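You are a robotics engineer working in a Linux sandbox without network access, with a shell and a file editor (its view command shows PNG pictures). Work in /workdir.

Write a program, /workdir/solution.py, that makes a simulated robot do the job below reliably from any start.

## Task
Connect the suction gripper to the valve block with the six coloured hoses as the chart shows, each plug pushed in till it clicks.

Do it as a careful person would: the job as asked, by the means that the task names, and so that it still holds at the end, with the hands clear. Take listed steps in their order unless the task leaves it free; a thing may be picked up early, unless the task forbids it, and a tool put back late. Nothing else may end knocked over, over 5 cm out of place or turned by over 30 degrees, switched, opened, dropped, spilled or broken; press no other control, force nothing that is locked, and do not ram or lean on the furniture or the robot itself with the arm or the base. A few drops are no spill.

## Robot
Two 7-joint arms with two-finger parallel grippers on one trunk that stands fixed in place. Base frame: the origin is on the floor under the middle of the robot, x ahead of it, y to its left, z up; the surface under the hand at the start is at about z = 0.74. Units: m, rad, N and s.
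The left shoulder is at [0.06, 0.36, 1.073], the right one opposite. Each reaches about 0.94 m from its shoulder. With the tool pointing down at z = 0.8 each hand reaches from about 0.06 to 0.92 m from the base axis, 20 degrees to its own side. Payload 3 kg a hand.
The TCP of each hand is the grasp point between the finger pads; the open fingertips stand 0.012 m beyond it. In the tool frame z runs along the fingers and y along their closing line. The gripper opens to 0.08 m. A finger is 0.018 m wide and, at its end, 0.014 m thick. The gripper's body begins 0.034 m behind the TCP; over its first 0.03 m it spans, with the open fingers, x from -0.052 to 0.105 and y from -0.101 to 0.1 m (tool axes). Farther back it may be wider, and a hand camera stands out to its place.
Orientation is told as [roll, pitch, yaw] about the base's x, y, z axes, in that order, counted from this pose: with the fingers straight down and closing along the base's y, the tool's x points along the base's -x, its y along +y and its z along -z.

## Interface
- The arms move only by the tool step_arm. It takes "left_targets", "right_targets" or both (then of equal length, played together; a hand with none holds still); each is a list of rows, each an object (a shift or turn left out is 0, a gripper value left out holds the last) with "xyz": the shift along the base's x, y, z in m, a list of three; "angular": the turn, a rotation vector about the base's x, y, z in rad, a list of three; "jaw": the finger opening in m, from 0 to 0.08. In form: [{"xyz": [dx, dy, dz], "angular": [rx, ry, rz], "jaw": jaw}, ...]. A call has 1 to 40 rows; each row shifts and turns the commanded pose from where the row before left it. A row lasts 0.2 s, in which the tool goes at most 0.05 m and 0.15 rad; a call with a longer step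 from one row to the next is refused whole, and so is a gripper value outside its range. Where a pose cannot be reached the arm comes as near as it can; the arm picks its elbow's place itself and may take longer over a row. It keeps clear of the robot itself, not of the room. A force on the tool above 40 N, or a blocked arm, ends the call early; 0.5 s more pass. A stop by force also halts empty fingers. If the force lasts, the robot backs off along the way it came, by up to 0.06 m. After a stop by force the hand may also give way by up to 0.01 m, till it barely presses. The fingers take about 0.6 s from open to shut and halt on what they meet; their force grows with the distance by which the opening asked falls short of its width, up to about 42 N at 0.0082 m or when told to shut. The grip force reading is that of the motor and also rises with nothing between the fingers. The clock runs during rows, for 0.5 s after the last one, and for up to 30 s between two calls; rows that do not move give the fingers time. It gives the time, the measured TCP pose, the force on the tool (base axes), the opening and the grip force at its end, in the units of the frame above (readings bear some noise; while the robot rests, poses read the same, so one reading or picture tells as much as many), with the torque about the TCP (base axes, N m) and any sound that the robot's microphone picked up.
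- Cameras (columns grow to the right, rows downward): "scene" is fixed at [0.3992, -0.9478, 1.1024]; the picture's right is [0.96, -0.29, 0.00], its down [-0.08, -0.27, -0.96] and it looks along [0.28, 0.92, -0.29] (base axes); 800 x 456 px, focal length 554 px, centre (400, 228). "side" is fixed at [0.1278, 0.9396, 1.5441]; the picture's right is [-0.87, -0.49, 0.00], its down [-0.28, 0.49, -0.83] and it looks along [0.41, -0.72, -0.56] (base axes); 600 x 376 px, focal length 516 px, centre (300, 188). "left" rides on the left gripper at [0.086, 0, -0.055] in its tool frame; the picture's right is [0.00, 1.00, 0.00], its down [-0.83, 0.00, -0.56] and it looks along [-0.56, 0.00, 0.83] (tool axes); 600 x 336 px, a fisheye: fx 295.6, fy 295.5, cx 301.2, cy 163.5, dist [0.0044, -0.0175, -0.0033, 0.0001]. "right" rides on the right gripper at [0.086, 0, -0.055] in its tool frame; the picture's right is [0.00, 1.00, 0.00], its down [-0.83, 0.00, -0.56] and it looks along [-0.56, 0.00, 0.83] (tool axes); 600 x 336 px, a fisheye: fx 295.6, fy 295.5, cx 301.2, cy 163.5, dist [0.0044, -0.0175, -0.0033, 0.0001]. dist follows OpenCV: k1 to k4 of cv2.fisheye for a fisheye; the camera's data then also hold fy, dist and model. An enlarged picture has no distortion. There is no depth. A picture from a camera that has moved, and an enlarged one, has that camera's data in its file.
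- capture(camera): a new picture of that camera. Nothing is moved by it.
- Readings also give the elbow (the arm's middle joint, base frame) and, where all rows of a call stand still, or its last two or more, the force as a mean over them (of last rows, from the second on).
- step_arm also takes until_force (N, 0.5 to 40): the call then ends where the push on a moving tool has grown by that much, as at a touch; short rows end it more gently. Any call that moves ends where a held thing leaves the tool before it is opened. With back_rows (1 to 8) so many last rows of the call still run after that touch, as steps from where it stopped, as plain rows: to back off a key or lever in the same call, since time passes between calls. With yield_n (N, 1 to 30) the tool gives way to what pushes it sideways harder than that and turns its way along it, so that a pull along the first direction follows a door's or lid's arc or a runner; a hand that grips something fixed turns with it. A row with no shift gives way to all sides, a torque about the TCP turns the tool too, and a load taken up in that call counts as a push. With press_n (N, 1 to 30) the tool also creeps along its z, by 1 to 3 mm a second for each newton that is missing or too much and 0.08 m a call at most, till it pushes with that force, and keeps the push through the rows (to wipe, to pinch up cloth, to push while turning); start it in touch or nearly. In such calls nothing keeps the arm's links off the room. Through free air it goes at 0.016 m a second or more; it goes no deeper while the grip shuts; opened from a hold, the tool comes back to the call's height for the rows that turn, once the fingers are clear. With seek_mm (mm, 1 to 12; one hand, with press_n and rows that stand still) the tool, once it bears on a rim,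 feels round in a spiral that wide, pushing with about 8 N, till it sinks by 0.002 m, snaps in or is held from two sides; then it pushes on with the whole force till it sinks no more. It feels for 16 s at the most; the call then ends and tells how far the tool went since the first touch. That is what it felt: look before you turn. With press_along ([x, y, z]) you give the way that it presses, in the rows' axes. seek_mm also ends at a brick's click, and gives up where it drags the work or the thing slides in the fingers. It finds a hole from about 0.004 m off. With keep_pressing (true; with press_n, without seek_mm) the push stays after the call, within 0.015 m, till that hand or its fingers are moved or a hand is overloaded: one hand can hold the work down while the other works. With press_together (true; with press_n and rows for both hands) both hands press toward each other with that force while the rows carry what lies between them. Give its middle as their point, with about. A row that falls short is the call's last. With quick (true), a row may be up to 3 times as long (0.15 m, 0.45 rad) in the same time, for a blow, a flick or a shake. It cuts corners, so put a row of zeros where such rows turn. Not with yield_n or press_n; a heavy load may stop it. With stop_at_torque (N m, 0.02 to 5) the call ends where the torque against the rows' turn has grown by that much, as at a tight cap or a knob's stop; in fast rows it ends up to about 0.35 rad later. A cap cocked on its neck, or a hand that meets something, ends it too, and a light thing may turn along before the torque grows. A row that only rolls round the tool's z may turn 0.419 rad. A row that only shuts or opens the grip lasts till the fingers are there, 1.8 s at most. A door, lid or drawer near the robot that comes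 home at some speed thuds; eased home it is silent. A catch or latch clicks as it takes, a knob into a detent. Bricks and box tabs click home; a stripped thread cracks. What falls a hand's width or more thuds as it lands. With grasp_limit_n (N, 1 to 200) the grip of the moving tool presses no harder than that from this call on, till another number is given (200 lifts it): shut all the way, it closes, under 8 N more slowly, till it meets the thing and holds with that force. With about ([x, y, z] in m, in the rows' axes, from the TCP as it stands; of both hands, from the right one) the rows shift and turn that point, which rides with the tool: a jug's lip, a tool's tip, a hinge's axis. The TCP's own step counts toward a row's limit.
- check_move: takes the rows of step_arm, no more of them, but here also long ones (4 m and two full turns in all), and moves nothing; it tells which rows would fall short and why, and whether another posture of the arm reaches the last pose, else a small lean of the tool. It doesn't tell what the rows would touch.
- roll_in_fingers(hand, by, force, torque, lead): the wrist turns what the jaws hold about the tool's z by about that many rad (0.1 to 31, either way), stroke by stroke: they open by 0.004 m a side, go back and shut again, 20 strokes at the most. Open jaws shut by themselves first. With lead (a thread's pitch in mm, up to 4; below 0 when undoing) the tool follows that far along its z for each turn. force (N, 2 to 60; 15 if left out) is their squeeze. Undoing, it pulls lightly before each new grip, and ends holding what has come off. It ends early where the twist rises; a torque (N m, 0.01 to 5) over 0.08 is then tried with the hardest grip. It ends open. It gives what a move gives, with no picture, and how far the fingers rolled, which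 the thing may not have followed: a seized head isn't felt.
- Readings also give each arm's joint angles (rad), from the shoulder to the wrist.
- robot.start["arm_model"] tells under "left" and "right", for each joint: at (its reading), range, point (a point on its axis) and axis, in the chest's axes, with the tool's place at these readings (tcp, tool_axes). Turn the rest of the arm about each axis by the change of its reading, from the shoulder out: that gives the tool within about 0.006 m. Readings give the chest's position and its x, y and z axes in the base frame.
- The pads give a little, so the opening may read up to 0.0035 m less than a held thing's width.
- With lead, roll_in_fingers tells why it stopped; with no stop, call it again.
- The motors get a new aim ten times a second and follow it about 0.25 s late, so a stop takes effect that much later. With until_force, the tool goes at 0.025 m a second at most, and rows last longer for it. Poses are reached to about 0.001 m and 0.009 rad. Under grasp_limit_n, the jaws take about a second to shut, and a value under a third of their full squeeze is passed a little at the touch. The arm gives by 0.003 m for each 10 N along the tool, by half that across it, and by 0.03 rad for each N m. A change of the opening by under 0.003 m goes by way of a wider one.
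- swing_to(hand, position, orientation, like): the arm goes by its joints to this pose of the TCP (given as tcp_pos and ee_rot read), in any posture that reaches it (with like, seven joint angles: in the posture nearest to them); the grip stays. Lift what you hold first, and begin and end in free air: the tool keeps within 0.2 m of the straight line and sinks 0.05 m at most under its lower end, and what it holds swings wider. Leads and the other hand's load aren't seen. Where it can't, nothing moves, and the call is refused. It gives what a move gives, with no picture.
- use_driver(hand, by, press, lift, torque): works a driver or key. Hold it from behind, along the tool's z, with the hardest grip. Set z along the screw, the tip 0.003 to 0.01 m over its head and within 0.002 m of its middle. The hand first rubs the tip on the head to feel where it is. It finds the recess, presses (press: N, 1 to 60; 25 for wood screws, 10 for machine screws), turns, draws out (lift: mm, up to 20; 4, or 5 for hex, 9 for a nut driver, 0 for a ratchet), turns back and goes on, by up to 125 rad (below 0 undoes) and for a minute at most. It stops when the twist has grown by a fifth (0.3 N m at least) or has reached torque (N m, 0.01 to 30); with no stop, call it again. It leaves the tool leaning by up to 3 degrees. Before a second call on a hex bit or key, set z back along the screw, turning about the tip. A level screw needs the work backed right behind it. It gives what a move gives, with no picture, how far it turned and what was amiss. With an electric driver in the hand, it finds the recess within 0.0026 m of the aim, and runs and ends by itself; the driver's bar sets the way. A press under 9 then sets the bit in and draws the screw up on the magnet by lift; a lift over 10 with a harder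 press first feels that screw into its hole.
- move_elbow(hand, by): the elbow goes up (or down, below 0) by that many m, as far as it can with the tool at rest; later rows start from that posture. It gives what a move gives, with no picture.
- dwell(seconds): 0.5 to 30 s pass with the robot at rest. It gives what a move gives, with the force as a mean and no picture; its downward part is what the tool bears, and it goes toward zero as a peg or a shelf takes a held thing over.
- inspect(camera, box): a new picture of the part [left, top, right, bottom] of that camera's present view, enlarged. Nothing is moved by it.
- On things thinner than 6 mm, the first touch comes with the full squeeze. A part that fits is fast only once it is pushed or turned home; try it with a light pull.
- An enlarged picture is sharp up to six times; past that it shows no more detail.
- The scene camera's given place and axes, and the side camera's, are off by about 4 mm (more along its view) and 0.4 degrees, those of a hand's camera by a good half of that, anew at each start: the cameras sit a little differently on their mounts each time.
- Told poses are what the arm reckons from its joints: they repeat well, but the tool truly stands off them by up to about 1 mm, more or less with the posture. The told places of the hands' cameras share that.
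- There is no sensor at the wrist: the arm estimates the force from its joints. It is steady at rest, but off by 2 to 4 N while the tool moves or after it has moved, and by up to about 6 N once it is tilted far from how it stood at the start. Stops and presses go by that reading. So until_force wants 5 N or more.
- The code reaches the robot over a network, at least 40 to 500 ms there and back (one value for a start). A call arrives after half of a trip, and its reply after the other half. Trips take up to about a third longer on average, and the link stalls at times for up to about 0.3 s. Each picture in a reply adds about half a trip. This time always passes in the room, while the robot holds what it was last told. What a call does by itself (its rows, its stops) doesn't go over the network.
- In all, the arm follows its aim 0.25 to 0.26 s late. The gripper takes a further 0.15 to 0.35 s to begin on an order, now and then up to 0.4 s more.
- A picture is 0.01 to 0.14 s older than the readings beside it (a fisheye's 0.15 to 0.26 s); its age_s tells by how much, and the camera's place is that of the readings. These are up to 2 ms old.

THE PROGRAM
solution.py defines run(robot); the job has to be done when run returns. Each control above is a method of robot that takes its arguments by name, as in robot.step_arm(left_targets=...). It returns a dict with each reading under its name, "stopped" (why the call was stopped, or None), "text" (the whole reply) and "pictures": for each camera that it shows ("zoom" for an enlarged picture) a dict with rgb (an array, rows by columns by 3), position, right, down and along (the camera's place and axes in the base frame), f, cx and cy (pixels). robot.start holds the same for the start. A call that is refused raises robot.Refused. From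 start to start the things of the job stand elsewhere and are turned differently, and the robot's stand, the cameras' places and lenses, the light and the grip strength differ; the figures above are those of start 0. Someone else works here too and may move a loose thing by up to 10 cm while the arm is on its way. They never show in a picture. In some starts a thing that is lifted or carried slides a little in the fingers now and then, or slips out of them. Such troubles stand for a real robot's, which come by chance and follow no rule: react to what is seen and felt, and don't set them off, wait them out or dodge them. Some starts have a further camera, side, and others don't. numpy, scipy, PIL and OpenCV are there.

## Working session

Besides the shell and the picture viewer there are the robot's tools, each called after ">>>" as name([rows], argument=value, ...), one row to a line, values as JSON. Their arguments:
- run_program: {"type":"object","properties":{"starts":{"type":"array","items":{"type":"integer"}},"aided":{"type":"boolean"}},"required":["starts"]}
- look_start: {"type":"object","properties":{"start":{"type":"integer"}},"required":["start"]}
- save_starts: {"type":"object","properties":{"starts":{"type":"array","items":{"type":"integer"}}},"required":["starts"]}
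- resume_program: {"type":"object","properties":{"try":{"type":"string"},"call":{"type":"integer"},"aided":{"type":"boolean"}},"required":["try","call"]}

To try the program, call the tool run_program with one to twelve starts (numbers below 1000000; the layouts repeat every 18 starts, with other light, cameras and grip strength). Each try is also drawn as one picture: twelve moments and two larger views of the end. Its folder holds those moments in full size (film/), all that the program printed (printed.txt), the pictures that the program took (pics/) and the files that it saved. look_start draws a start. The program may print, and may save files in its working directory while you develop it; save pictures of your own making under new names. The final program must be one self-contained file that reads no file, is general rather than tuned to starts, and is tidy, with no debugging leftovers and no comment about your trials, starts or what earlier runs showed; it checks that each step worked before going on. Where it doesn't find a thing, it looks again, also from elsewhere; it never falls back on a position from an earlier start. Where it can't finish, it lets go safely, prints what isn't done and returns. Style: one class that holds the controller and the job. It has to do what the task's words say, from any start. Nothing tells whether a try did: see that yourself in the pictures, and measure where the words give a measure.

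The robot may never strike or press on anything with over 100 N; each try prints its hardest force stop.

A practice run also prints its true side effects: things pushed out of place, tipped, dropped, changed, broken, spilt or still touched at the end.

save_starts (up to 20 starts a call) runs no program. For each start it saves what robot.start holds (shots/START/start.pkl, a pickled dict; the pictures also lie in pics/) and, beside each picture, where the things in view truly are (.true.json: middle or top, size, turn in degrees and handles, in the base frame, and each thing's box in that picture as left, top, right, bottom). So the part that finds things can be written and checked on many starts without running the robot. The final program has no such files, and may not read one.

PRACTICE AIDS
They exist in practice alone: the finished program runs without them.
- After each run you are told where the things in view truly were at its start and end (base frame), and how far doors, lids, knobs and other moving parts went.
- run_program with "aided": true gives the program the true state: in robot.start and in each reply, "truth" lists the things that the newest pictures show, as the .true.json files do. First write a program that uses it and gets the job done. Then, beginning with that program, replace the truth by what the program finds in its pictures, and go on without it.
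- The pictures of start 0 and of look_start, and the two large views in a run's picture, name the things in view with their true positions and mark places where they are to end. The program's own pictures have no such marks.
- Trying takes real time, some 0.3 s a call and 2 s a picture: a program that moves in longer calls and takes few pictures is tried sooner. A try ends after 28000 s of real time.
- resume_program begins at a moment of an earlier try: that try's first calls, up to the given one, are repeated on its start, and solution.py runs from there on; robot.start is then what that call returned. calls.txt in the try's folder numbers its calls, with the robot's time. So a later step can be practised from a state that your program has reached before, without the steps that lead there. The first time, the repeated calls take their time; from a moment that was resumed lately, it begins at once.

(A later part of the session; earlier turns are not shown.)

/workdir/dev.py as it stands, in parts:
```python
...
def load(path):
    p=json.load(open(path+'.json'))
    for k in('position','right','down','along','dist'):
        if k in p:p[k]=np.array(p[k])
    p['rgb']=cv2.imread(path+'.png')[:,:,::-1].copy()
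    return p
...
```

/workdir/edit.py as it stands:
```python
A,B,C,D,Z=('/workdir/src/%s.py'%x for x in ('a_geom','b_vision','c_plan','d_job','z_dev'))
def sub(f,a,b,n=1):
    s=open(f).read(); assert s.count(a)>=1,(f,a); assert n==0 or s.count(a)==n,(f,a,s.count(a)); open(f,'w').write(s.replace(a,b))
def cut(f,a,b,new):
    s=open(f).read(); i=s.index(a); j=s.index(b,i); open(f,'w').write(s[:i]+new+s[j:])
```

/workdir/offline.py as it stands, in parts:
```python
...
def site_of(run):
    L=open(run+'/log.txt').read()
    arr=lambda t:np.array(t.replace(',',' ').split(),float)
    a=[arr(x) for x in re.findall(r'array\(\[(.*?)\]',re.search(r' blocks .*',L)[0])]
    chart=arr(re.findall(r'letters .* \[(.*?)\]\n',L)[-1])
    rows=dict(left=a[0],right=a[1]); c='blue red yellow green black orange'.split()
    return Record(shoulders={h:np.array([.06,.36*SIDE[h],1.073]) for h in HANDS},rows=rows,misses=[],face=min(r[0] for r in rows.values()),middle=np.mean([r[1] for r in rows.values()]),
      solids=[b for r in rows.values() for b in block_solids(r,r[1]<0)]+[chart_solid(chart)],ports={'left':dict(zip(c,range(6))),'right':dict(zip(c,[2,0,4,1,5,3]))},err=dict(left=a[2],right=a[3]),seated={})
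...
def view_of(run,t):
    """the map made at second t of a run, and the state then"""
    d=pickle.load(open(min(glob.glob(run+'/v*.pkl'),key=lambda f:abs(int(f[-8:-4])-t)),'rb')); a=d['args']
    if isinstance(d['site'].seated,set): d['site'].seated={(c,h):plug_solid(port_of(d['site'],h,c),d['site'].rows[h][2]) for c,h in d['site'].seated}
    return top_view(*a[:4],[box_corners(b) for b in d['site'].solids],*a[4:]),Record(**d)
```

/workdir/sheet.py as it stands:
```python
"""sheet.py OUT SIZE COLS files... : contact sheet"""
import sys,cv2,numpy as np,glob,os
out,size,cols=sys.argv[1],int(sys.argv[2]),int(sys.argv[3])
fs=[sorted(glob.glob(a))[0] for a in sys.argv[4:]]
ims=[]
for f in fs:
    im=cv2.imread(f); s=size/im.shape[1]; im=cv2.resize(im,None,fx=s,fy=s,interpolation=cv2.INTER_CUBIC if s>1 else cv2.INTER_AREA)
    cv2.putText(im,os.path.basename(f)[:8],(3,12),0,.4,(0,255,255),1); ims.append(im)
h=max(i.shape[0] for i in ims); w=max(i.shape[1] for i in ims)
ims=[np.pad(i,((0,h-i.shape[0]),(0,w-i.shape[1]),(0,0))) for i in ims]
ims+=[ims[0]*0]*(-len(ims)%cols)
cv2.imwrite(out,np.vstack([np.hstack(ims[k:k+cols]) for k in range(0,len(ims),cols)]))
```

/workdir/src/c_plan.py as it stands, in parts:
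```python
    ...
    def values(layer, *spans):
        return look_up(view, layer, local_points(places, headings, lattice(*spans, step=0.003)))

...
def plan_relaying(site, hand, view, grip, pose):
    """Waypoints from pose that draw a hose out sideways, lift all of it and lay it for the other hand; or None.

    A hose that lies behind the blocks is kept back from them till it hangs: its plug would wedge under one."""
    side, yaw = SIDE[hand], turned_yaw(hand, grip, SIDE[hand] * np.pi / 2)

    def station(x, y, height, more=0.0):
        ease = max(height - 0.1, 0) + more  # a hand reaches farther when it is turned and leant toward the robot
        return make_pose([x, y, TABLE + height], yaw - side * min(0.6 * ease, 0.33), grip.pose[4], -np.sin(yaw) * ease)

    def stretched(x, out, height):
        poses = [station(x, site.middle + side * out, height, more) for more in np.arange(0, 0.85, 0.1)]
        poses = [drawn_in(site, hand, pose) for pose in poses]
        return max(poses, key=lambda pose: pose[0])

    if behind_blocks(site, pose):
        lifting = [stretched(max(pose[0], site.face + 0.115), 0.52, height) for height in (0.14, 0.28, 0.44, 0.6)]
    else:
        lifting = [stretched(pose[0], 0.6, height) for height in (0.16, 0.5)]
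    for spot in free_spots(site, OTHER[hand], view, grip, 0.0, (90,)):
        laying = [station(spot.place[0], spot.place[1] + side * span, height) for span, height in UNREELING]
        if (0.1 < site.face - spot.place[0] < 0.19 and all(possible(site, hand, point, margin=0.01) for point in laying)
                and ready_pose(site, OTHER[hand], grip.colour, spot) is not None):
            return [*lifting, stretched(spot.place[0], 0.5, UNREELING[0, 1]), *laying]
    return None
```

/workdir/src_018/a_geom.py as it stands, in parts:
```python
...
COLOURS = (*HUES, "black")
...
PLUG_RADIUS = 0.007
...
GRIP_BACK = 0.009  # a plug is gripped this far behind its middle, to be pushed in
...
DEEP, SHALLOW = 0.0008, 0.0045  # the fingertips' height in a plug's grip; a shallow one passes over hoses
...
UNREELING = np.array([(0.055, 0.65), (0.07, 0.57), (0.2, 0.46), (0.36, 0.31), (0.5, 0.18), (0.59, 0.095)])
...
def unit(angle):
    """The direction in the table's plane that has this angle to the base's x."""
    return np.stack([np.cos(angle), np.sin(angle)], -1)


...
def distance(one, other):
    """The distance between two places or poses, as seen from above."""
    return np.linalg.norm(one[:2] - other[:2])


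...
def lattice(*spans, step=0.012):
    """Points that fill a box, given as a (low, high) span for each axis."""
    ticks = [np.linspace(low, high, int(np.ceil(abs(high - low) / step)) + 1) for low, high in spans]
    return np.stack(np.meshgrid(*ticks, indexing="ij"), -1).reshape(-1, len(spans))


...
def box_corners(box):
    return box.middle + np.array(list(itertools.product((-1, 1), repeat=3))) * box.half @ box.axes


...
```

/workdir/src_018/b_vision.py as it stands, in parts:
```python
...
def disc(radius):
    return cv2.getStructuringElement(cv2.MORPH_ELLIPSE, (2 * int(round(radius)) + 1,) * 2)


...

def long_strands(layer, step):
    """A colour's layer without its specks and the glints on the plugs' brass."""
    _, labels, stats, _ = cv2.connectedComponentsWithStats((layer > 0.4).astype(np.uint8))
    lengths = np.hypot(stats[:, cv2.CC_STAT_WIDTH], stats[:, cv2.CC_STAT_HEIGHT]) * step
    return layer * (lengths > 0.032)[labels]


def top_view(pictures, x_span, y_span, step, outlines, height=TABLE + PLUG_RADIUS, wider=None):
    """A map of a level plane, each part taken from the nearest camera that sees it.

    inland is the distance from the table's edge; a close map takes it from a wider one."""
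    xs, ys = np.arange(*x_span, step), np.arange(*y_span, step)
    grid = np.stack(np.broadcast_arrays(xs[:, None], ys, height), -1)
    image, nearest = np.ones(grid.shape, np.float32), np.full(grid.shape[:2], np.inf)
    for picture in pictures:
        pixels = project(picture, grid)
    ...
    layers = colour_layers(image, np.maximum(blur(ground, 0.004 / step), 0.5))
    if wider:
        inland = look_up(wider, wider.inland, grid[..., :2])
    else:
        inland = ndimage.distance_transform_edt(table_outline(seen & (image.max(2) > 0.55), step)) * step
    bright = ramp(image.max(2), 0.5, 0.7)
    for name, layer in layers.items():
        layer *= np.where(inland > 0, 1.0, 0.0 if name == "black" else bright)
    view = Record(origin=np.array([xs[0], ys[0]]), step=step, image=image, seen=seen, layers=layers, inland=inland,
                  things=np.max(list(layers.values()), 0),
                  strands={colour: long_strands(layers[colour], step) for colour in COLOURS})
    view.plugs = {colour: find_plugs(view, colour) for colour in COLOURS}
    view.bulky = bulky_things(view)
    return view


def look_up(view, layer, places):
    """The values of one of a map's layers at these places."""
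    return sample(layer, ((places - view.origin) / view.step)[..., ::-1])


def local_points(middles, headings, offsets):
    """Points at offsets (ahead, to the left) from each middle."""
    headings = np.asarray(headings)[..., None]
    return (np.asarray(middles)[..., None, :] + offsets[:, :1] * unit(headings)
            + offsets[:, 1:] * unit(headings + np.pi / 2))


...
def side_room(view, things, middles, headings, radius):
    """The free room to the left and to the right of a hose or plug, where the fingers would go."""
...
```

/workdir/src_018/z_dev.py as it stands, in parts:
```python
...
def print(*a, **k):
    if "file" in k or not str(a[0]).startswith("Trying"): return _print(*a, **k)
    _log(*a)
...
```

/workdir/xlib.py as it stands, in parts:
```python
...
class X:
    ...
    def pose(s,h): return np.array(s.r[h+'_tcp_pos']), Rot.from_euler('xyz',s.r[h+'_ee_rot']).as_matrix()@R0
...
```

View /workdir/v/a.png

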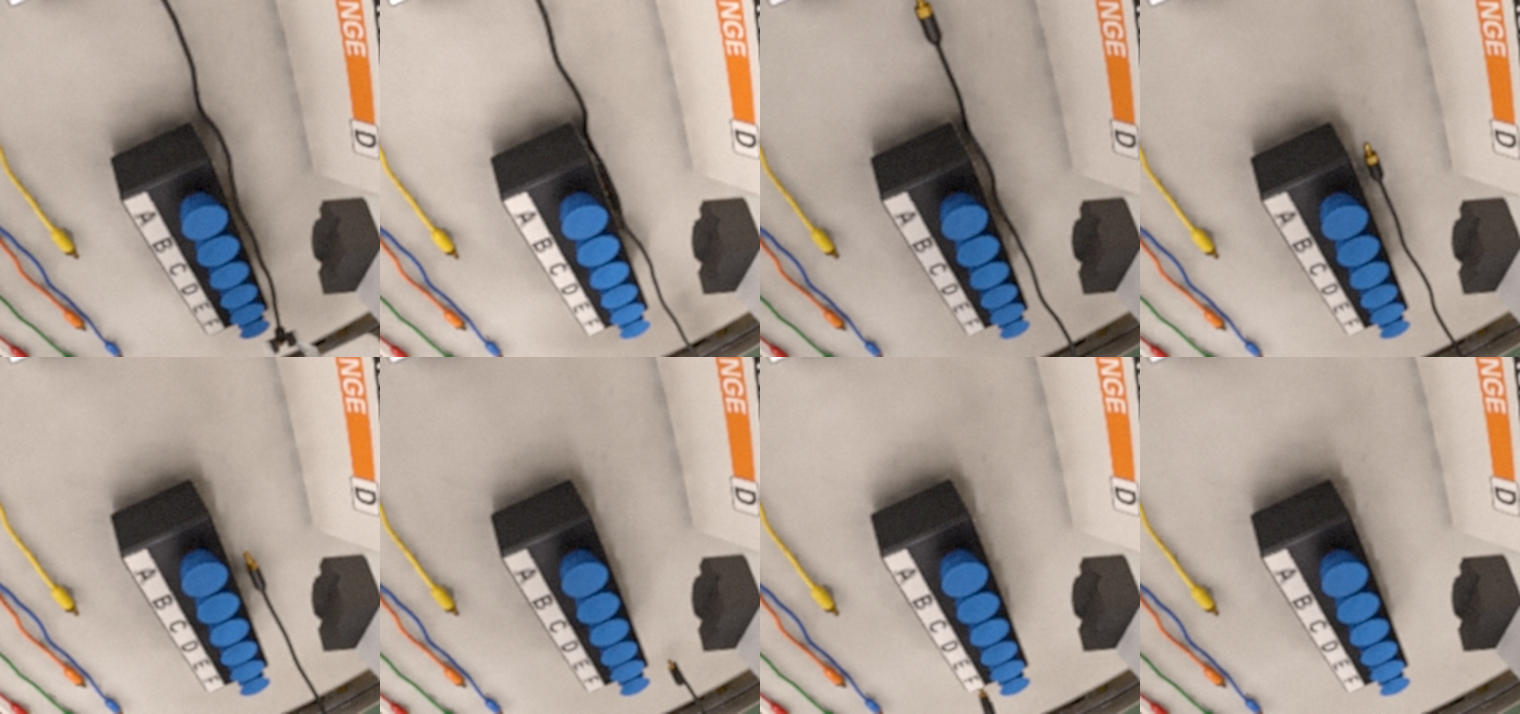

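```bash
cd /workdir && cat > /tmp/e3.py <<'E'
exec(open('/workdir/edit.py').read())
sub(C,'''        lifting = [stretched(max(pose[0], site.face + 0.115), 0.52, height) for height in (0.14, 0.28, 0.44, 0.6)]
''','''        x, steps = max(pose[0], site.face + 0.115), ((0.52, 0.14), (0.52, 0.28), (0.54, 0.44), (0.56, 0.6))
''')
sub(C,'''        lifting = [stretched(pose[0], 0.6, height) for height in (0.16, 0.5)]
''','''        x, steps = pose[0], ((0.6, 0.16), (0.6, 0.5))
    lifting = [stretched(x, out, height) for out, height in steps]
''')
sub(C,'stretched(spot.place[0], 0.5, UNREELING[0, 1])','stretched(spot.place[0], 0.53, UNREELING[0, 1])')
E
python /tmp/e3.py; W=130 ./hl 018 200 | cut -c1-170 | head -90
```

```text
15 NEXT black call 15 m001
15 take r: black plug [.762 -.421 .756 -1.492 -.5] c=1.93 > rp c=1.78 1.61 m002
32 laying r: ([.634, -.482, .774, -1.571, -.2 ,])
50 take r: black READY [.628 -.485 .755 -1.537 .26] c=.00 > rR c=.00 1.48 m004
63 drawing [.63 -.661 .835 -1.571 .26] 3.8
69 drawing None inf
69 take l: black SHALLOW [.677 -.076 .757 1.592 .1] c=.30 > lS c=.30 1.37 m006 | IN l | IN r
116 NEXT orange call 61 m007
116 take l: orange READY [.614 .346 .755 1.777 .26] c=.00 > lR c=.00 1.48 m008
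132 drawing [.628 .5 .835 1.767 .26] .9
137 drawing [.628 .559 .835 1.571 .26] 3.8
137 take r: orange SHALLOW [.765 -.064 .757 -1.111 .1] c=.30 > rR c=.00 1.56 m010 | IN l | IN r
186 NEXT yellow call 93 m011
186 take l: yellow plug [.744 .322 .754 1.47 -.2] d=-.014 c=1.83 > lp d=-.014 c=1.73 1.22 m012
202 laying l: ([.634, .343, .773, 1.571, 0. ,])
220 take l: yellow READY [.632 .318 .755 1.597 .26] c=.00 > lR c=.00 1.15 m014
234 drawing [.637 .513 .835 1.634 .26] .91
239 drawing [.638 .553 .835 1.622 .26] .82
239 take r: yellow READY [.67 -.072 .755 -1.492 .26] c=.00 > rS c=.30 1.44 m016 | IN r | IN l
288 NEXT green call 140 m017
288 take r: green READY [.559 -.352 .755 -1.766 .26] c=.00 > rR c=.00 1.46 m018
303 drawing [.613 -.5 .835 -1.625 .26] 2.26
307 drawing [.614 -.591 .835 -1.579 .26] 1.8
312 drawing [.613 -.632 .835 -1.561 .26] 2.63
312 take l: green SHALLOW [.611 -.005 .757 1.504 .1] c=.30
318 close l None 1.51 m021
326 drawing [.613 -.632 .835 -1.562 .26] 2.63
334 drawing [.614 -.673 .835 -1.554 .26] 2.66
334 take l: green SHALLOW [.605 -.046 .757 1.506 .1] c=1.80 > lS c=1.80 1.49 m024
[heard: pop]
356 !! carry_to_ports the green hose slipped from the left hand
356 Trying again: the green hose slipped from the left hand.
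363 drawing [.704 -.661 .835 -1.571 .26] 3.8
375 drawing None inf
375 take l: green plug [.601 -.085 .756 -1.491 0.] c=3.48
382 close l None None m027
387 drawing None inf
387 take l: green plug [.599 -.063 .756 -1.481 0.] d=-.014 c=3.53
393 close l None None m029
393 RELAY [([.7 , -.65, .9]), ([.7 , -.65, 1.24]), ([.59, -.55, 1.39]), ([.59, .07, 1.39]), ([.59, .06, 1.31]), ([.59, -.07, 1.2])
425 drawing [.597 -.499 .835 -1.524 .26] 1.17
425 take l: green SHALLOW [.572 .126 .757 1.479 .1] c=.30 > lS c=.30 1.53 m031 | IN l | IN r
[the right tool went since the first touch: [.005, -.0009, .005], stopped in row 3 (right hand): it sank and bears again, or is held from two sides; the commanded pose is
478 check_ports
485 NEXT black call 222 m032
485 pull_out left black
[heard: pop]
503 drawing [.686 .313 .835 1.495 .26] 1.13
503 take r: black SHALLOW [.655 -.308 .757 -1.045 .1] c=.30 > rS c=.30 1.36 m034 | IN r
[the right tool went since the first touch: [.0037, -.0023, .0013]]
[the right tool went since the first touch: [.0015, -.0004, .0074]] | IN push_in | IN push_in
574 Trying again: the black plug in the right hand did not click.
574 laying r: ([.634, -.462, .778, -1.571, .1 ,]), l: ([.634, .098, .82 , 1.571, .26 ,])
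591 drawing [.626 .171 .835 1.55 .26] .82
591 take r: black READY [.63 -.446 .755 -.524 .26] c=.00 > rR c=.00 1.45 m036 | IN l | IN r
635 check_ports
643 NEXT blue call 281 m037
643 take r: blue hose [.665 -.372 .754 -1.202 .2] d=.042 jaw=.017 c=2.07 > rh d=.048 c=2.03 m038
659 laying r: ([.634, -.383, .772, -1.571, 0. ,])
677 take r: blue READY [.634 -.419 .755 -1.498 .26] c=.00
684 close r None 1.48 m040
692 take r: blue READY [.634 -.418 .755 -1.502 .26] c=1.50 > rp d=-.014 c=1.73 1.48 m042
706 laying r: ([.634, -.445, .773, -1.571, 0. ,])
[stopped in row 6 (right hand): the force on the tool passed its limit at 40 N (the readings are from after the stop); the commanded pose is now the measured one]
708 !! lay_out a move ended early (stopped in row 6 (right hand): the force on the tool passed its limit at 40 N (the readings are
708 Trying again: a move ended early (stopped in row 6 (right hand): the force on the tool passed its limit at 40 N (the readings 
708 laying r: ([.634, -.445, .773, -1.571, 0. ,])
727 take r: blue READY [.633 -.415 .755 -1.554 .26] c=1.50 > rp d=-.014 c=1.73 1.47 m044
742 laying r: ([.634, -.445, .773, -1.571, 0. ,])
761 take r: blue READY [.632 -.413 .755 -1.531 .26] c=1.50 > rp d=-.014 c=1.73 1.49 m046
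776 laying r: ([.634, -.445, .773, -1.571, 0. ,])
795 take r: blue READY [.632 -.415 .755 -1.557 .26] c=1.50 > rR c=1.50 1.46 m048
809 drawing [.636 -.517 .835 -1.594 .26] 2.85
818 drawing [.636 -.661 .835 -1.571 .26] 3.8
828 drawing None inf
828 take l: blue SHALLOW [.65 -.07 .757 1.519 .1] c=1.80 > lS c=1.80 1.5 m051 | IN l | IN r
876 NEXT red call 396 m052
876 take l: red READY [.571 .317 .755 1.523 .26] c=.00, r: red READY [.563 -.28 .755 -1.641 .26] c=.00 > lR c=.00 1.41 m053 > rR c=.00 1.52 m054 | IN l
[the left tool went since the first touch: [.0067, .0002, -.0006], stopped in row 3 (left hand): it sank and bears again, or is held from two sides; the commanded pose is
930 check_ports
938 END wall 2361
```

```bash
cd /workdir && W=200 ./hl 018 200 334 357 -a | cut -c1-220; echo ...; W=200 ./hl 018 200 684 722 -a | cut -c1-220; python sheet.py v/a.png 250 6 runs/018_start200/m0{21,24,34,40,42,44}_close.jpg
```

```text
334 #162 l n=12 [.6231, .3695, 1.0352] [-.002, .194, .004] err [-1.2 .3 .2] F [-.9, -2.7, 1.4] w .08 J [.7 .2 -.7 1.9 .2 1.3 -.1]
334 ends green {'l': (([.606, -.036]), 2.54)}
334 m023_map
334 drawing [.614 -.673 .835 -1.554 .26] 2.66
334 take {'l': 'green SHALLOW [.605 -.046 .757 1.506 .1] d=.009 jaw=.026 c=1.80'}
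340 #164 l n=21 [.6031, -.0466, .8167] [.007, -.108, 1.506] err [-2.3 -.4 -.6] F [1.2, -1.5, 3.9] w .0262 J [1.1 .9 -.6 1.6 .4 .9 1.9]
340 close l green SHALLOW [.607 -.038 .757 1.523 .1] d=.009 jaw=.026 c=1.80 1.49 m024_close
342 #166 l n=2 [.6056, -.0382, .7973] [.005, -.107, 1.524] err [-1.2 .2 -0.] F [-.8, -.2, 1.8] w .0262 J [1.1 .9 -.6 1.6 .5 .9 1.9]
343 #167 l n=3 [.605, -.0383, .7771] [.007, -.106, 1.522] err [-1.8 .1 -.2] F [-2.1, -2.1, 2.3] w .0262 J [1.1 .9 -.5 1.6 .5 .8 1.9]
344 #168 l n=2 [.607, -.0381, .7775] [-.003, -.098, 1.524] err [.2 .3 .2] F [-3.2, -1.3, 2.5] w .0262 J [1.1 .9 -.5 1.6 .5 .8 1.9]
347 #169 l n=12 {'until_force': 8} [.6069, -.0392, .758] [-.003, -.098, 1.524] err [.1 -.8 .7] F [-2.6, -.8, 4.6] w .0262 J [1.1 1. -.5 1.6 .5 .8 1.9]
348 #170 l n=1 [.6084, -.0392, .7616] [-.007, -.096, 1.524] err [1.6 -.8 4.3] F [-.6, -1.2, 9.4] w .0112 J [1.1 1. -.5 1.6 .5 .8 1.9]
348 gripped l .0112
348 carry_to_ports green
355 #171 l n=30 [.7306, .1342, .8456] [-.005, -.096, .009] err [-1.2 -1. -4.4] F [-1.7, -2.0, 1.6] w .004 J [.6 .8 -.3 1.6 .3 .7 .2]
355 #171 r n=30 [.7335, -.1993, .8498] [.005, -.255, .0] err [1.9 -.4 -.2] F [.6, .1, .6] w .0126 J [.3 .6 -.1 1.8 -0. .4 .3]
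['heard: pop']
356 #172 l n=1 [.7305, .1342, .8458] [-.005, -.098, .0] err [-1.3 -1. -4.2] F [.4, -1.5, .8] w .02 J [.6 .8 -.3 1.6 .3 .7 .2]
356 !! carry_to_ports the green hose slipped from the left hand
356 Trying again: the green hose slipped from the left hand.
...
684 #297 r n=21 [.6349, -.4192, .8139] [.0, -.263, -1.497] err [.6 .2 -.8] F [.9, .5, -.8] w .0262 J [-.2 .5 .1 2.1 -.6 .6 1.9]
684 close r None 1.48 m040_close
689 #299 l n=21 [.4993, .198, 1.0356] [-.003, -.007, .002] err [-1. -1.2 .6] F [.2, -.5, 1.7] w .0796 J [.5 -.2 -.2 2.4 -0. .9 .4]
689 #299 r n=21 [.5009, -.3002, 1.0353] [-.005, -.002, .002] err [.6 .6 .3] F [1.8, .7, -1.1] w .08 J [-.2 -.3 .3 2.5 .1 1.]
692 #302 l n=12 [.6232, .3673, 1.0357] [-.002, .194, -.002] err [-1.1 -1.9 .7] F [.8, -2.7, 2.3] w .0796 J [.3 .2 -.3 1.9 .1 1.3 -.1]
692 #302 r n=12 [.6245, -.4704, 1.0353] [-.005, .201, .001] err [.2 .4 .3] F [1.0, .4, -1.0] w .08 J [-.4 .2 .2 1.8 -.1 1.3 -.1]
692 ends blue {'l': (([.694, .176]), 1.85), 'r': (([.635, -.429]), 2.51)}
692 m041_map
692 take {'r': 'blue READY [.634 -.418 .755 -1.502 .26] d=.009 jaw=.026 c=1.50'}
699 #305 r n=23 [.6344, -.4169, .8147] [-.003, -.262, -1.501] err [.5 .7 -0.] F [1.3, 1.1, -.3] w .0264 J [-0. .5 -0. 2.1 -.5 .5 1.8]
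699 close r blue plug [.637 -.449 .753 -1.504 0.] d=-.014 jaw=.026 c=1.73 1.48 m042_close
701 #307 r n=4 [.637, -.4484, .7935] [-.003, -.004, -1.504] err [.2 .2 .7] F [.6, .1, -.4] w .0264 J [-.3 .6 .2 2.1 -.2 .5 1.5]
702 #308 r n=3 [.6368, -.4483, .7726] [-.003, -.004, -1.504] err [-0. .3 -.2] F [.7, .6, .0] w .0264 J [-.3 .6 .1 2.1 -.2 .5 1.5]
705 #309 r n=12 {'until_force': 8} [.6368, -.4484, .7528] [-.003, -.004, -1.504] err [-0. .2] F [.8, 1.6, .4] w .0264 J [-.3 .7 .1 2. -.2 .4 1.5]
706 #310 r n=1 [.6368, -.4485, .7527] [-.003, -.004, -1.504] err [-0. .1 -.1] F [1.1, 1.4, -.1] w .011 J [-.3 .7 .1 2. -.2 .4 1.5]
706 gripped r .011
706 lay_out right
706 laying {'r': ([.634, -.445, .773, -1.571, 0. ,])}
708 #311 l n=8 [.5572, .385, 1.0371] [-.002, .085, .002] err [56.9 -14.2 2.1] F [-3.0, -.1, 3.4] w .0796 J [.3 -.1 -.4 2.2 -0. 1.1 -0.]
['stopped in row 6 (right hand): the force on the tool passed its limit at 40 N (the readings are from after the stop); the commanded pose is now the measured one']
708 !! lay_out a move ended early (stopped in row 6 (right hand): the force on the tool passed its limit at 40 N (the readings are from after the stop); the commanded pose is now the measured one)
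708 Trying again: a move ended early (stopped in row 6 (right hand): the force on the tool passed its limit at 40 N (the readings are from after the stop); the commanded pose is now the measured one).
708 lay_out right
708 laying {'r': ([.634, -.445, .773, -1.571, 0. ,])}
709 #312 l n=6 [.5029, .3962, 1.0332] [-.004, .004, -.003] err [2.6 -3. -1.8] F [-1.7, -1.4, 3.1] w .0796 J [.3 -.3 -.3 2.5 -.1 1.]
713 #313 r n=18 [.6349, -.4452, .7734] [-.005, -.004, -1.569] err [.6 -.4 .7] F [1.7, -.3, -.3] w .011 J [-.3 .6 .1 2.1 -.2 .5 1.5]
715 #314 r n=7 {'until_force': 8} [.6347, -.4448, .756] [-.005, -.004, -1.569] err [.4 0. .3] F [1.7, -.5, .3] w .011 J [-.3 .7 .1 2.1 -.2 .4 1.5]
717 #315 r n=1 [.6347, -.4448, .7561] [-.005, -.004, -1.569] err [.4 0. .4] F [1.7, -.5, .3] w .024 J [-.3 .7 .1 2.1 -.2 .4 1.5]
718 #316 r n=5 [.6343, -.4445, .8913] [-.005, -.004, -1.569] err [0. .3 1.3] F [1.3, .1, -.7] w .024 J [-.3 .4 .2 2.1 -.1 .7 1.5]
```

View /workdir/v/a.png

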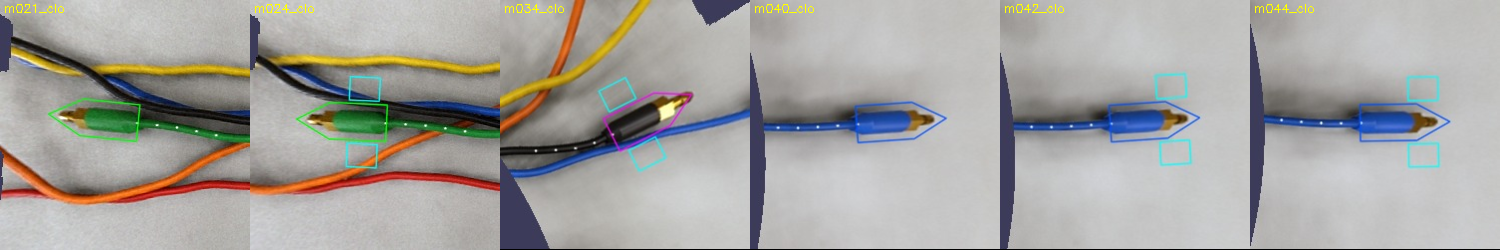

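```bash
cd /workdir && cat > /tmp/t3.py <<'E'
import sys; sys.path.insert(0,'/workdir')
exec(open('/workdir/offline.py').read())
from PIL import Image
ims=[]
for t in (684,699,734,802):
    v,d=view_of('/workdir/runs/018_start200',t)
    p=v.plugs['blue'][0]; place=p.middle-GRIP_BACK*unit(p.heading)
    own=np.maximum(v.layers['blue'],v.layers['brass'])
    print(t,v.step,'shown',look_up(v,cv2.dilate(own,disc(0.0015/v.step)),local_points(place[None],[p.heading],lattice((-0.007,0.007),(0,0),step=.003))),'room',side_room(v,v.things,place[None],[p.heading],PLUG_RADIUS),side_room(v,v.bulky,place[None],[p.heading],PLUG_RADIUS))
    ims.append(np.vstack([np.clip(v.image*200,0,255)[60:190],np.dstack([v.layers['brass'],v.layers['black'],v.layers['blue']])[60:190]*255]))
Image.fromarray(np.hstack(ims).astype(np.uint8)).resize((1500,390)).save('/workdir/v/a.png')
E
python /tmp/t3.py
```

```text
684 0.0006 shown [[1. 1. 1. 1. 1. 1.]] room [[0.03 0.03]] [[0.03 0.03]]
699 0.0006 shown [[1. 1. 1. 1. 1. 1.]] room [[0.03 0.03]] [[0.03 0.03]]
734 0.0006 shown [[1. 1. 1. 1. 1. 1.]] room [[0.03 0.03]] [[0.03 0.03]]
802 0.0006 shown [[1. 1. 1. 1. 1. 1.]] room [[0.03 0.03]] [[0.03 0.03]]
```

View /workdir/v/a.png

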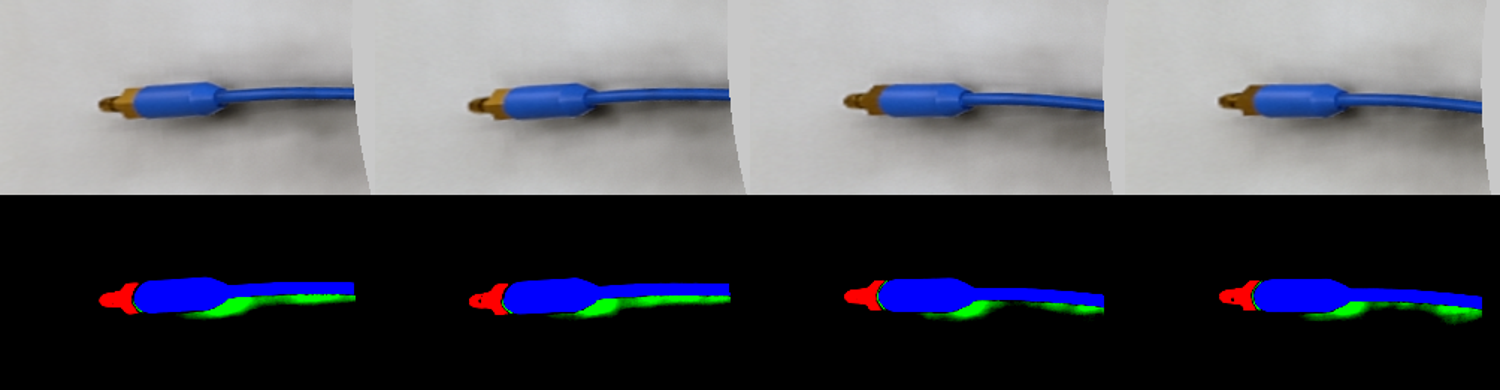

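```bash
cd /workdir && cat > /tmp/t4.py <<'E'
import sys; sys.path.insert(0,'/workdir')
exec(open('/workdir/offline.py').read())
from multiprocessing import Pool
def one(f):
    d=pickle.load(open(f,'rb')); a=d['args']
    if a[3]>0.001: return []
    v=top_view(*a[:4],[box_corners(b) for b in d['site'].solids],*a[4:])
    L=v.strands['black']; n,lab,st,_=cv2.connectedComponentsWithStats((L>0.55).astype(np.uint8)); out=[]
    val=v.image.max(2)
    for k in range(1,n):
        if st[k,4]>150:
            m=lab==k; out.append((f,np.percentile(val[m],[10,30,50]),st[k,4],np.clip(v.image*200,0,255).astype(np.uint8),m))
    return out
F=sorted(glob.glob('/workdir/runs/01[478]_start*/v*.pkl'))
with Pool(4) as p: R=[x for r in p.map(one,F,8) for x in r]
pickle.dump(R,open('/tmp/black.pkl','wb'))
print(len(F),len(R)); h,e=np.histogram([r[1][1] for r in R],np.arange(0,.62,.03)); print(list(zip(e.round(2).tolist(),h.tolist())))
E
nproc; time python /tmp/t4.py
```

```text
2
1139 603
[(0.0, 0), (0.03, 2), (0.06, 25), (0.09, 145), (0.12, 104), (0.15, 36), (0.18, 33), (0.21, 29), (0.24, 39), (0.27, 43), (0.3, 45), (0.33, 45), (0.36, 25), (0.39, 14), (0.42, 7), (0.45, 4), (0.48, 4), (0.51, 1), (0.54, 1), (0.57, 1)]
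real	0m25.008s
user	0m45.775s
sys	0m2.426s
```

```bash
cd /workdir && python - <<'E'
import pickle,numpy as np,cv2
from PIL import Image
R=sorted(pickle.load(open('/tmp/black.pkl','rb')),key=lambda r:r[1][1])
v=np.array([r[1][1] for r in R]); rows=[]
for lo in (.135,.17,.2,.235,.28):
    i=np.searchsorted(v,lo); row=[]
    for r in R[i:i+27:3]:
        im=cv2.resize(r[3],(250,250)).copy(); c,_=cv2.findContours(cv2.dilate(r[4].astype(np.uint8),np.ones((5,5))),0,2); cv2.drawContours(im,c,-1,(255,0,255),1)
        im=cv2.resize(im,(170,170),interpolation=cv2.INTER_AREA); cv2.putText(im,'%.2f'%r[1][1],(2,14),0,.5,(0,0,0),1); row.append(im)
    rows.append(np.hstack(row))
Image.fromarray(np.vstack(rows)).save('v/a.png')
E
```

```text
(no output)
```

View /workdir/v/a.png

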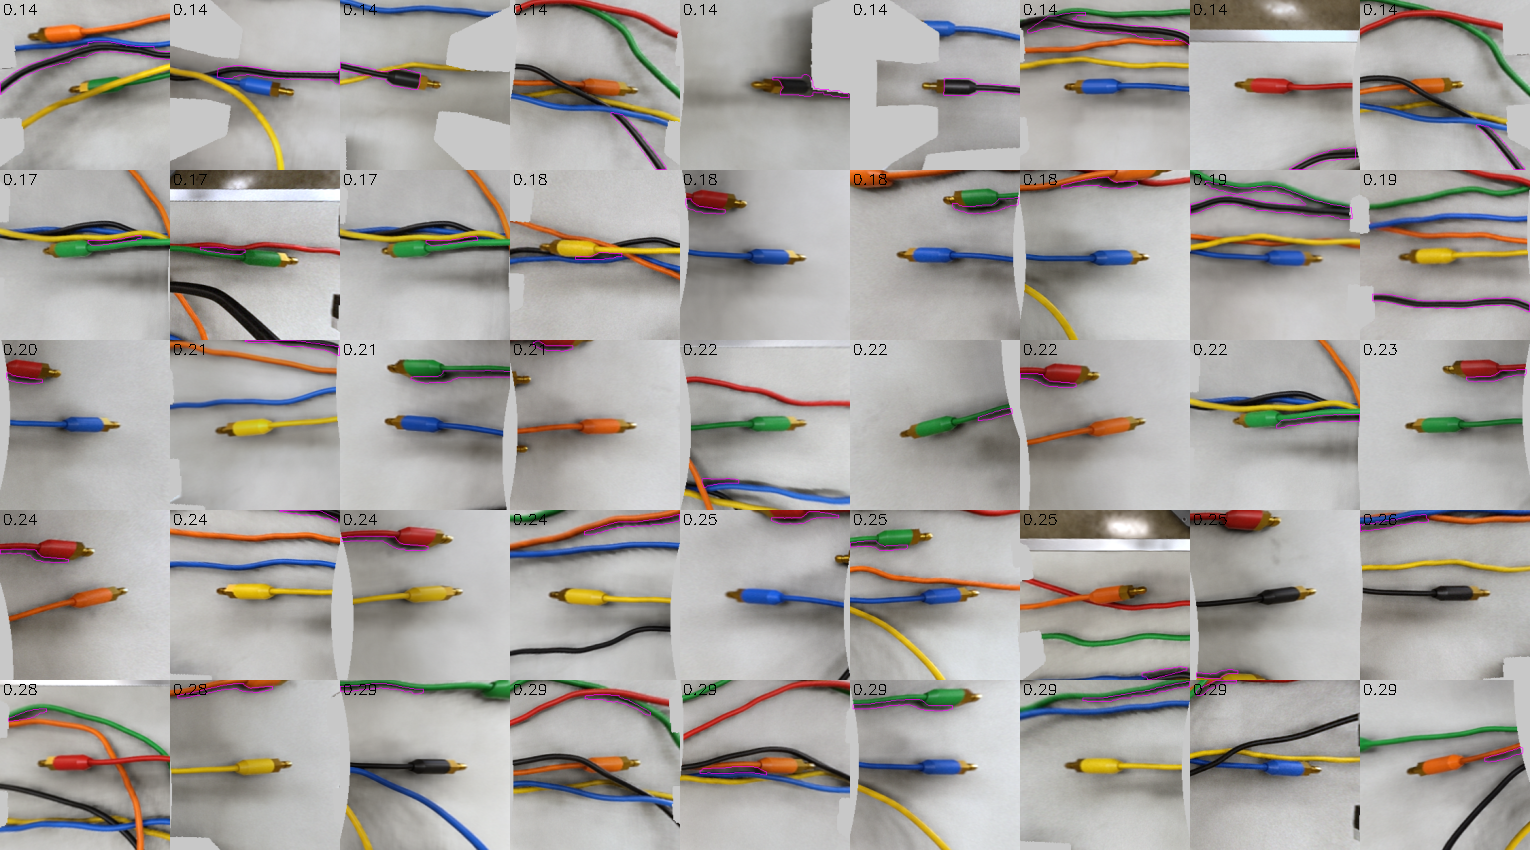

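```bash
cd /workdir && cat > /tmp/e4.py <<'E'
exec(open('/workdir/edit.py').read())
cut(B,'def long_strands','def top_view','''def long_strands(layer, step, core):
    """A colour's layer without its specks, the glints on the plugs' brass, and patches that show little core."""
    _, labels, stats, _ = cv2.connectedComponentsWithStats((layer > 0.4).astype(np.uint8))
    lengths = np.hypot(stats[:, cv2.CC_STAT_WIDTH], stats[:, cv2.CC_STAT_HEIGHT]) * step
    cored = np.bincount(labels.ravel(), core.ravel()) > 0.2 * stats[:, cv2.CC_STAT_AREA]
    return layer * (cored & (lengths > 0.032))[labels]


''')
sub(B,'''    view = Record(origin=np.array([xs[0], ys[0]]), step=step, image=image, seen=seen, layers=layers, inland=inland,
                  things=np.max(list(layers.values()), 0),
                  strands={colour: long_strands(layers[colour], step) for colour in COLOURS})
''','''    deep_black = image.max(2) < (0.21 if wider else 1.0)  # from close by, this tells a black hose from a shadow
    view = Record(origin=np.array([xs[0], ys[0]]), step=step, image=image, seen=seen, layers=layers, inland=inland,
                  things=np.max(list(layers.values()), 0),
                  strands={name: long_strands(layers[name], step, deep_black | (name != "black")) for name in COLOURS})
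''')
E
python /tmp/e4.py; cat > /tmp/t5.py <<'E'
import sys; sys.path.insert(0,'/workdir')
exec(open('/workdir/offline.py').read())
from PIL import Image
tiles=[]; n=0; tot={}
for run in sorted(glob.glob('/workdir/runs/01[4678]_start*')):
    L=open(run+'/log.txt').read().split('\n'); T=[]
    t=0
    for l in L:
        m=re.match(r'\s*(\d+\.\d) ',l)
        if m: t=float(m[1])
        T.append(t)
    for i,l in enumerate(L):
        m=re.match(r'\s*(\S+) close (\w) (\w+) (READY|SHALLOW) \[(.*?)\].* c=(\S+) .* (m\d+_close.jpg)',l)
        if not m: continue
        t=float(m[1]); nxt=[x for x,tt in zip(L[i+1:],T[i+1:]) if tt<t+75]
        out='ok'
        for x in nxt:
            if 'INJECT' in x or 'NEXT' in x or 'pull_out' in x: break
            if 'MISSED '+m[2] in x: out='miss'; break
            if 'heard' in x and 'pop' in x: out='POP'; break
            if 'Trying' in x and {'l':'left','r':'right'}[m[2]] in x: out='noclick' if 'click' in x else 'slip'; break
        crossed=False
        if float(m[6])>=1.5:
            v,d=view_of(run,t); pose=np.array(m[5].split(),float)
            loops=np.max([0*v.things,*(v.strands[c] for c,_ in d.site.seated if c!=m[3])],0)
            p=min(v.plugs[m[3]],key=lambda p:distance(p.middle,pose))
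            crossed=bool(look_up(v,loops,local_points((p.middle-GRIP_BACK*unit(p.heading))[None],[p.heading],lattice((-.008,.024),(-.011,.011),step=.003))).max()>.55)
        tot.setdefault((m[4],crossed),[]).append(out)
        if crossed or out not in('ok',):
            im=cv2.imread(run+'/'+m[7])[50:200,50:200,::-1].copy(); cv2.putText(im,('X ' if crossed else '')+out+' '+m[4][0],(2,12),0,.45,(0,0,0),1); cv2.putText(im,run[-12:].replace('_start','/')+' %d'%t,(2,145),0,.4,(0,0,0),1); tiles.append((crossed,out,im))
import collections
for k,v in tot.items(): print(k,dict(collections.Counter(v)))
tiles=[t[2] for t in sorted(tiles,key=lambda t:(not t[0],t[1]))]; tiles+=[0*tiles[0]]*(-len(tiles)%10)
Image.fromarray(np.vstack([np.hstack(tiles[i:i+10]) for i in range(0,len(tiles),10)])).save('/workdir/v/a.png')
E
python /tmp/t5.py
```

```text
('READY', False) {'ok': 340, 'slip': 3, 'POP': 2}
('SHALLOW', False) {'ok': 164, 'miss': 18, 'noclick': 2, 'slip': 1}
('SHALLOW', True) {'miss': 21, 'noclick': 1, 'ok': 20, 'POP': 1}
```

View /workdir/v/a.png

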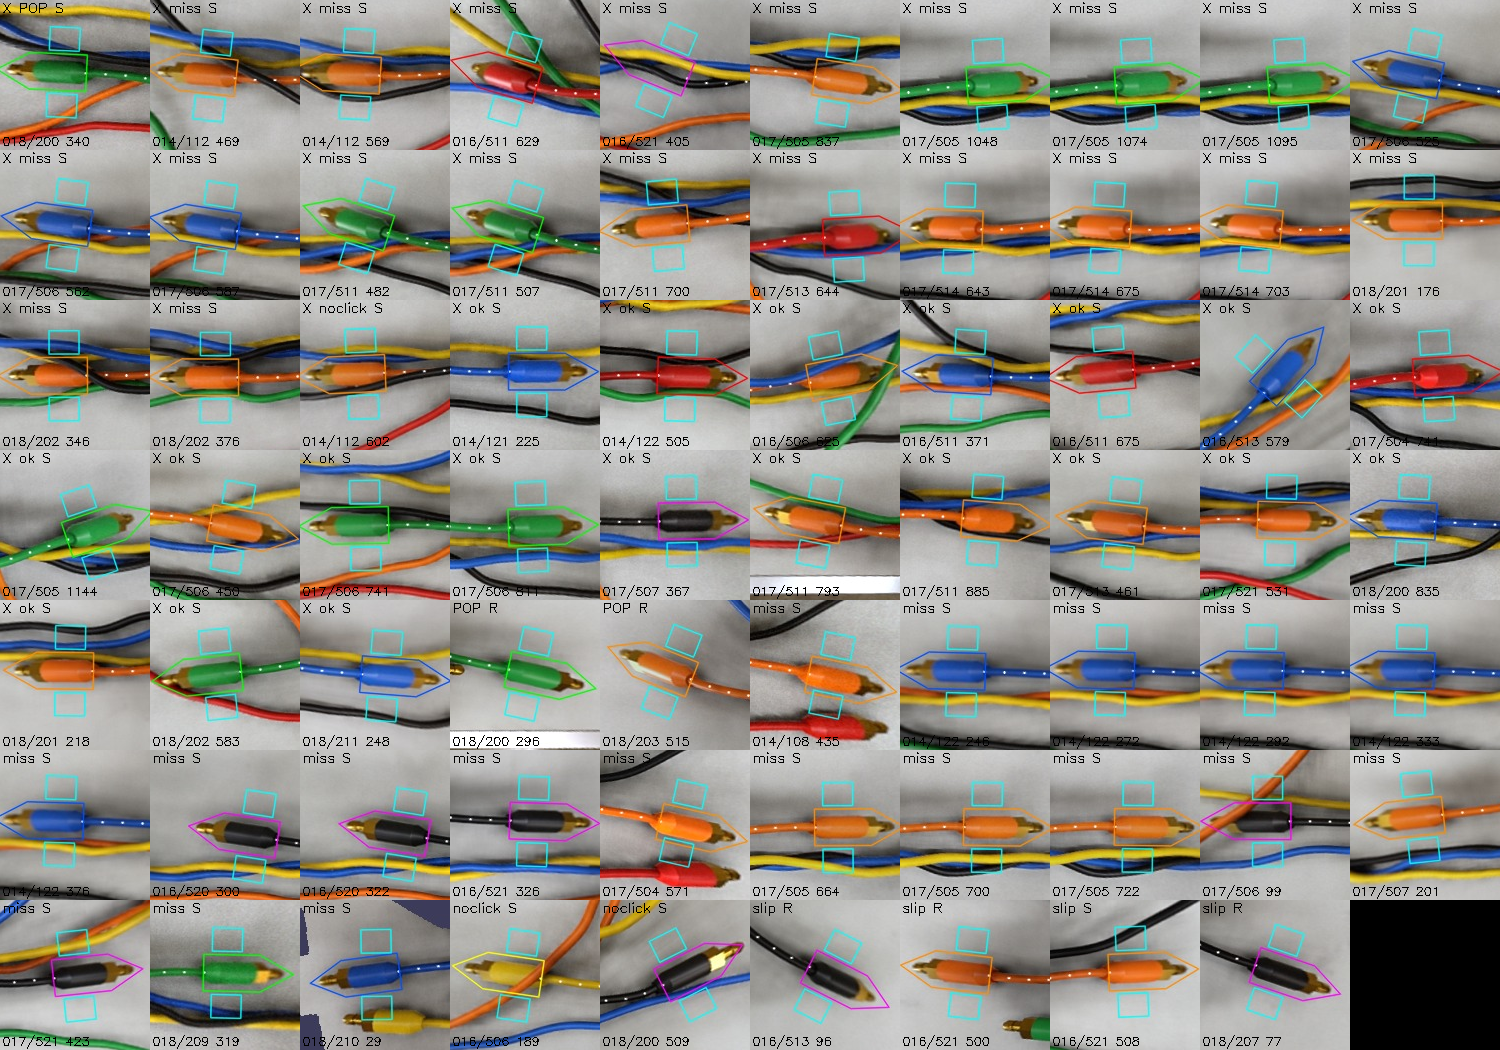

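```bash
cd /workdir && W=130 ./hl 018 203 | cut -c1-170 | tail -24; W=200 ./hl 018 203 515 595 -a | cut -c1-200 | grep -B3 -A2 pop
```

```text
278 take l: orange READY [.703 .349 .754 1.356 .15] c=.00 > lR c=.00 1.52 m016
295 drawing [.688 .382 .835 1.485 .26] 1.17
299 drawing [.681 .471 .835 1.494 .26] 1.32
299 take r: orange SHALLOW [.64 -.201 .757 -1.598 .1] c=.30 > rS c=.30 1.57 m018 | IN r | IN l
349 NEXT green call 158 m019
349 take l: green READY [.592 .179 .755 1.665 .26] c=.00, r: green READY [.611 -.418 .755 -1.535 .26] c=.00 > lR c=.00 1.37 m020 > rR c=.00 1.45 m021 | IN l | IN r
411 NEXT red call 186 m022
411 take l: red READY [.556 .242 .755 1.571 .26] c=.00, r: red READY [.553 -.355 .755 -1.583 .26] c=.00 > lR c=.00 1.39 m023 > rR c=.00 1.48 m024 | IN l | IN r
467 check_ports
476 NEXT orange call 217 m025
476 pull_out left orange
[heard: pop]
496 drawing [.703 .561 .835 1.571 .26] 3.8
[heard: thud, stopped in row 20 (left hand): the held thing left the tool; the commanded pose is now the measured one]
504 !! draw the orange hose slipped from the left hand
504 Trying again: the orange hose slipped from the left hand.
508 take l: orange READY [.656 .271 .755 1.229 .26] c=.00 > lR c=.00 1.23 m028
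523 drawing [.658 .443 .835 1.569 .26] 3.06
[heard: pop]
529 drawing [.658 .561 .835 1.571 .26] 3.8
534 drawing None inf
534 take r: orange SHALLOW [.661 -.028 .757 -.929 .1] c=.30 > rS c=.30 1.54 m031 | IN r | IN l
582 check_ports
591 END wall 1357
523 drawing [.658 .443 .835 1.569 .26] 3.06
523 draw left [.6581 .4432 .835 1.5689 .26]
527 #239 l n=16 [.6583, .4427, .8356] [-.002, -.26, 1.567] err [.2 -.5 .6] F [.4, -.9, -.9] w .0122 J [.4 .6 -.5 2. -0. .6 1.5]
['heard: pop']
529 #240 r n=4 [.5, -.2979, 1.0346] [.003, -.007, .002] err [1. 1.6 -.4] F [-1.1, .6, .2] w .0799 J [.1 -.3 -0. 2.5 0. .9 .1]
529 ends orange {}
```

```bash
cd /workdir && for s in 201 202 203 204 205 206 208 209 210 211; do echo "== $s $(grep -c MISSED runs/018_start$s/log.txt) missed; $(grep -c ' None ' runs/018_start$s/log.txt)"; grep -E "Trying|RELAY|thud|pop|BROUGHT|SWING" runs/018_start$s/log.txt | cut -c1-110; done
```

```text
== 201 1 missed; 2
== 202 2 missed; 3
  47.5 BROUGHT IN
 384.0 RELAY [array([ 0.64, -0.65,  0.9 ]), array([ 0.64, -0.65,  1.24]), array([ 0.59, -0.55,  1.39]), array(
== 203 0 missed; 1
            ['heard: pop']
            ['heard: thud', 'stopped in row 20 (left hand): the held thing left the tool; the commanded pose i
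 504.3 Trying again: the orange hose slipped from the left hand.
            ['heard: pop']
== 204 0 missed; 0
== 205 0 missed; 2
== 206 0 missed; 2
== 208 0 missed; 0
== 209 1 missed; 7
 327.2 RELAY [array([0.63, 0.55, 0.9 ]), array([0.63, 0.55, 1.24]), array([0.61, 0.45, 1.39]), array([0.61, 0.
== 210 2 missed; 4
== 211 0 missed; 0
```

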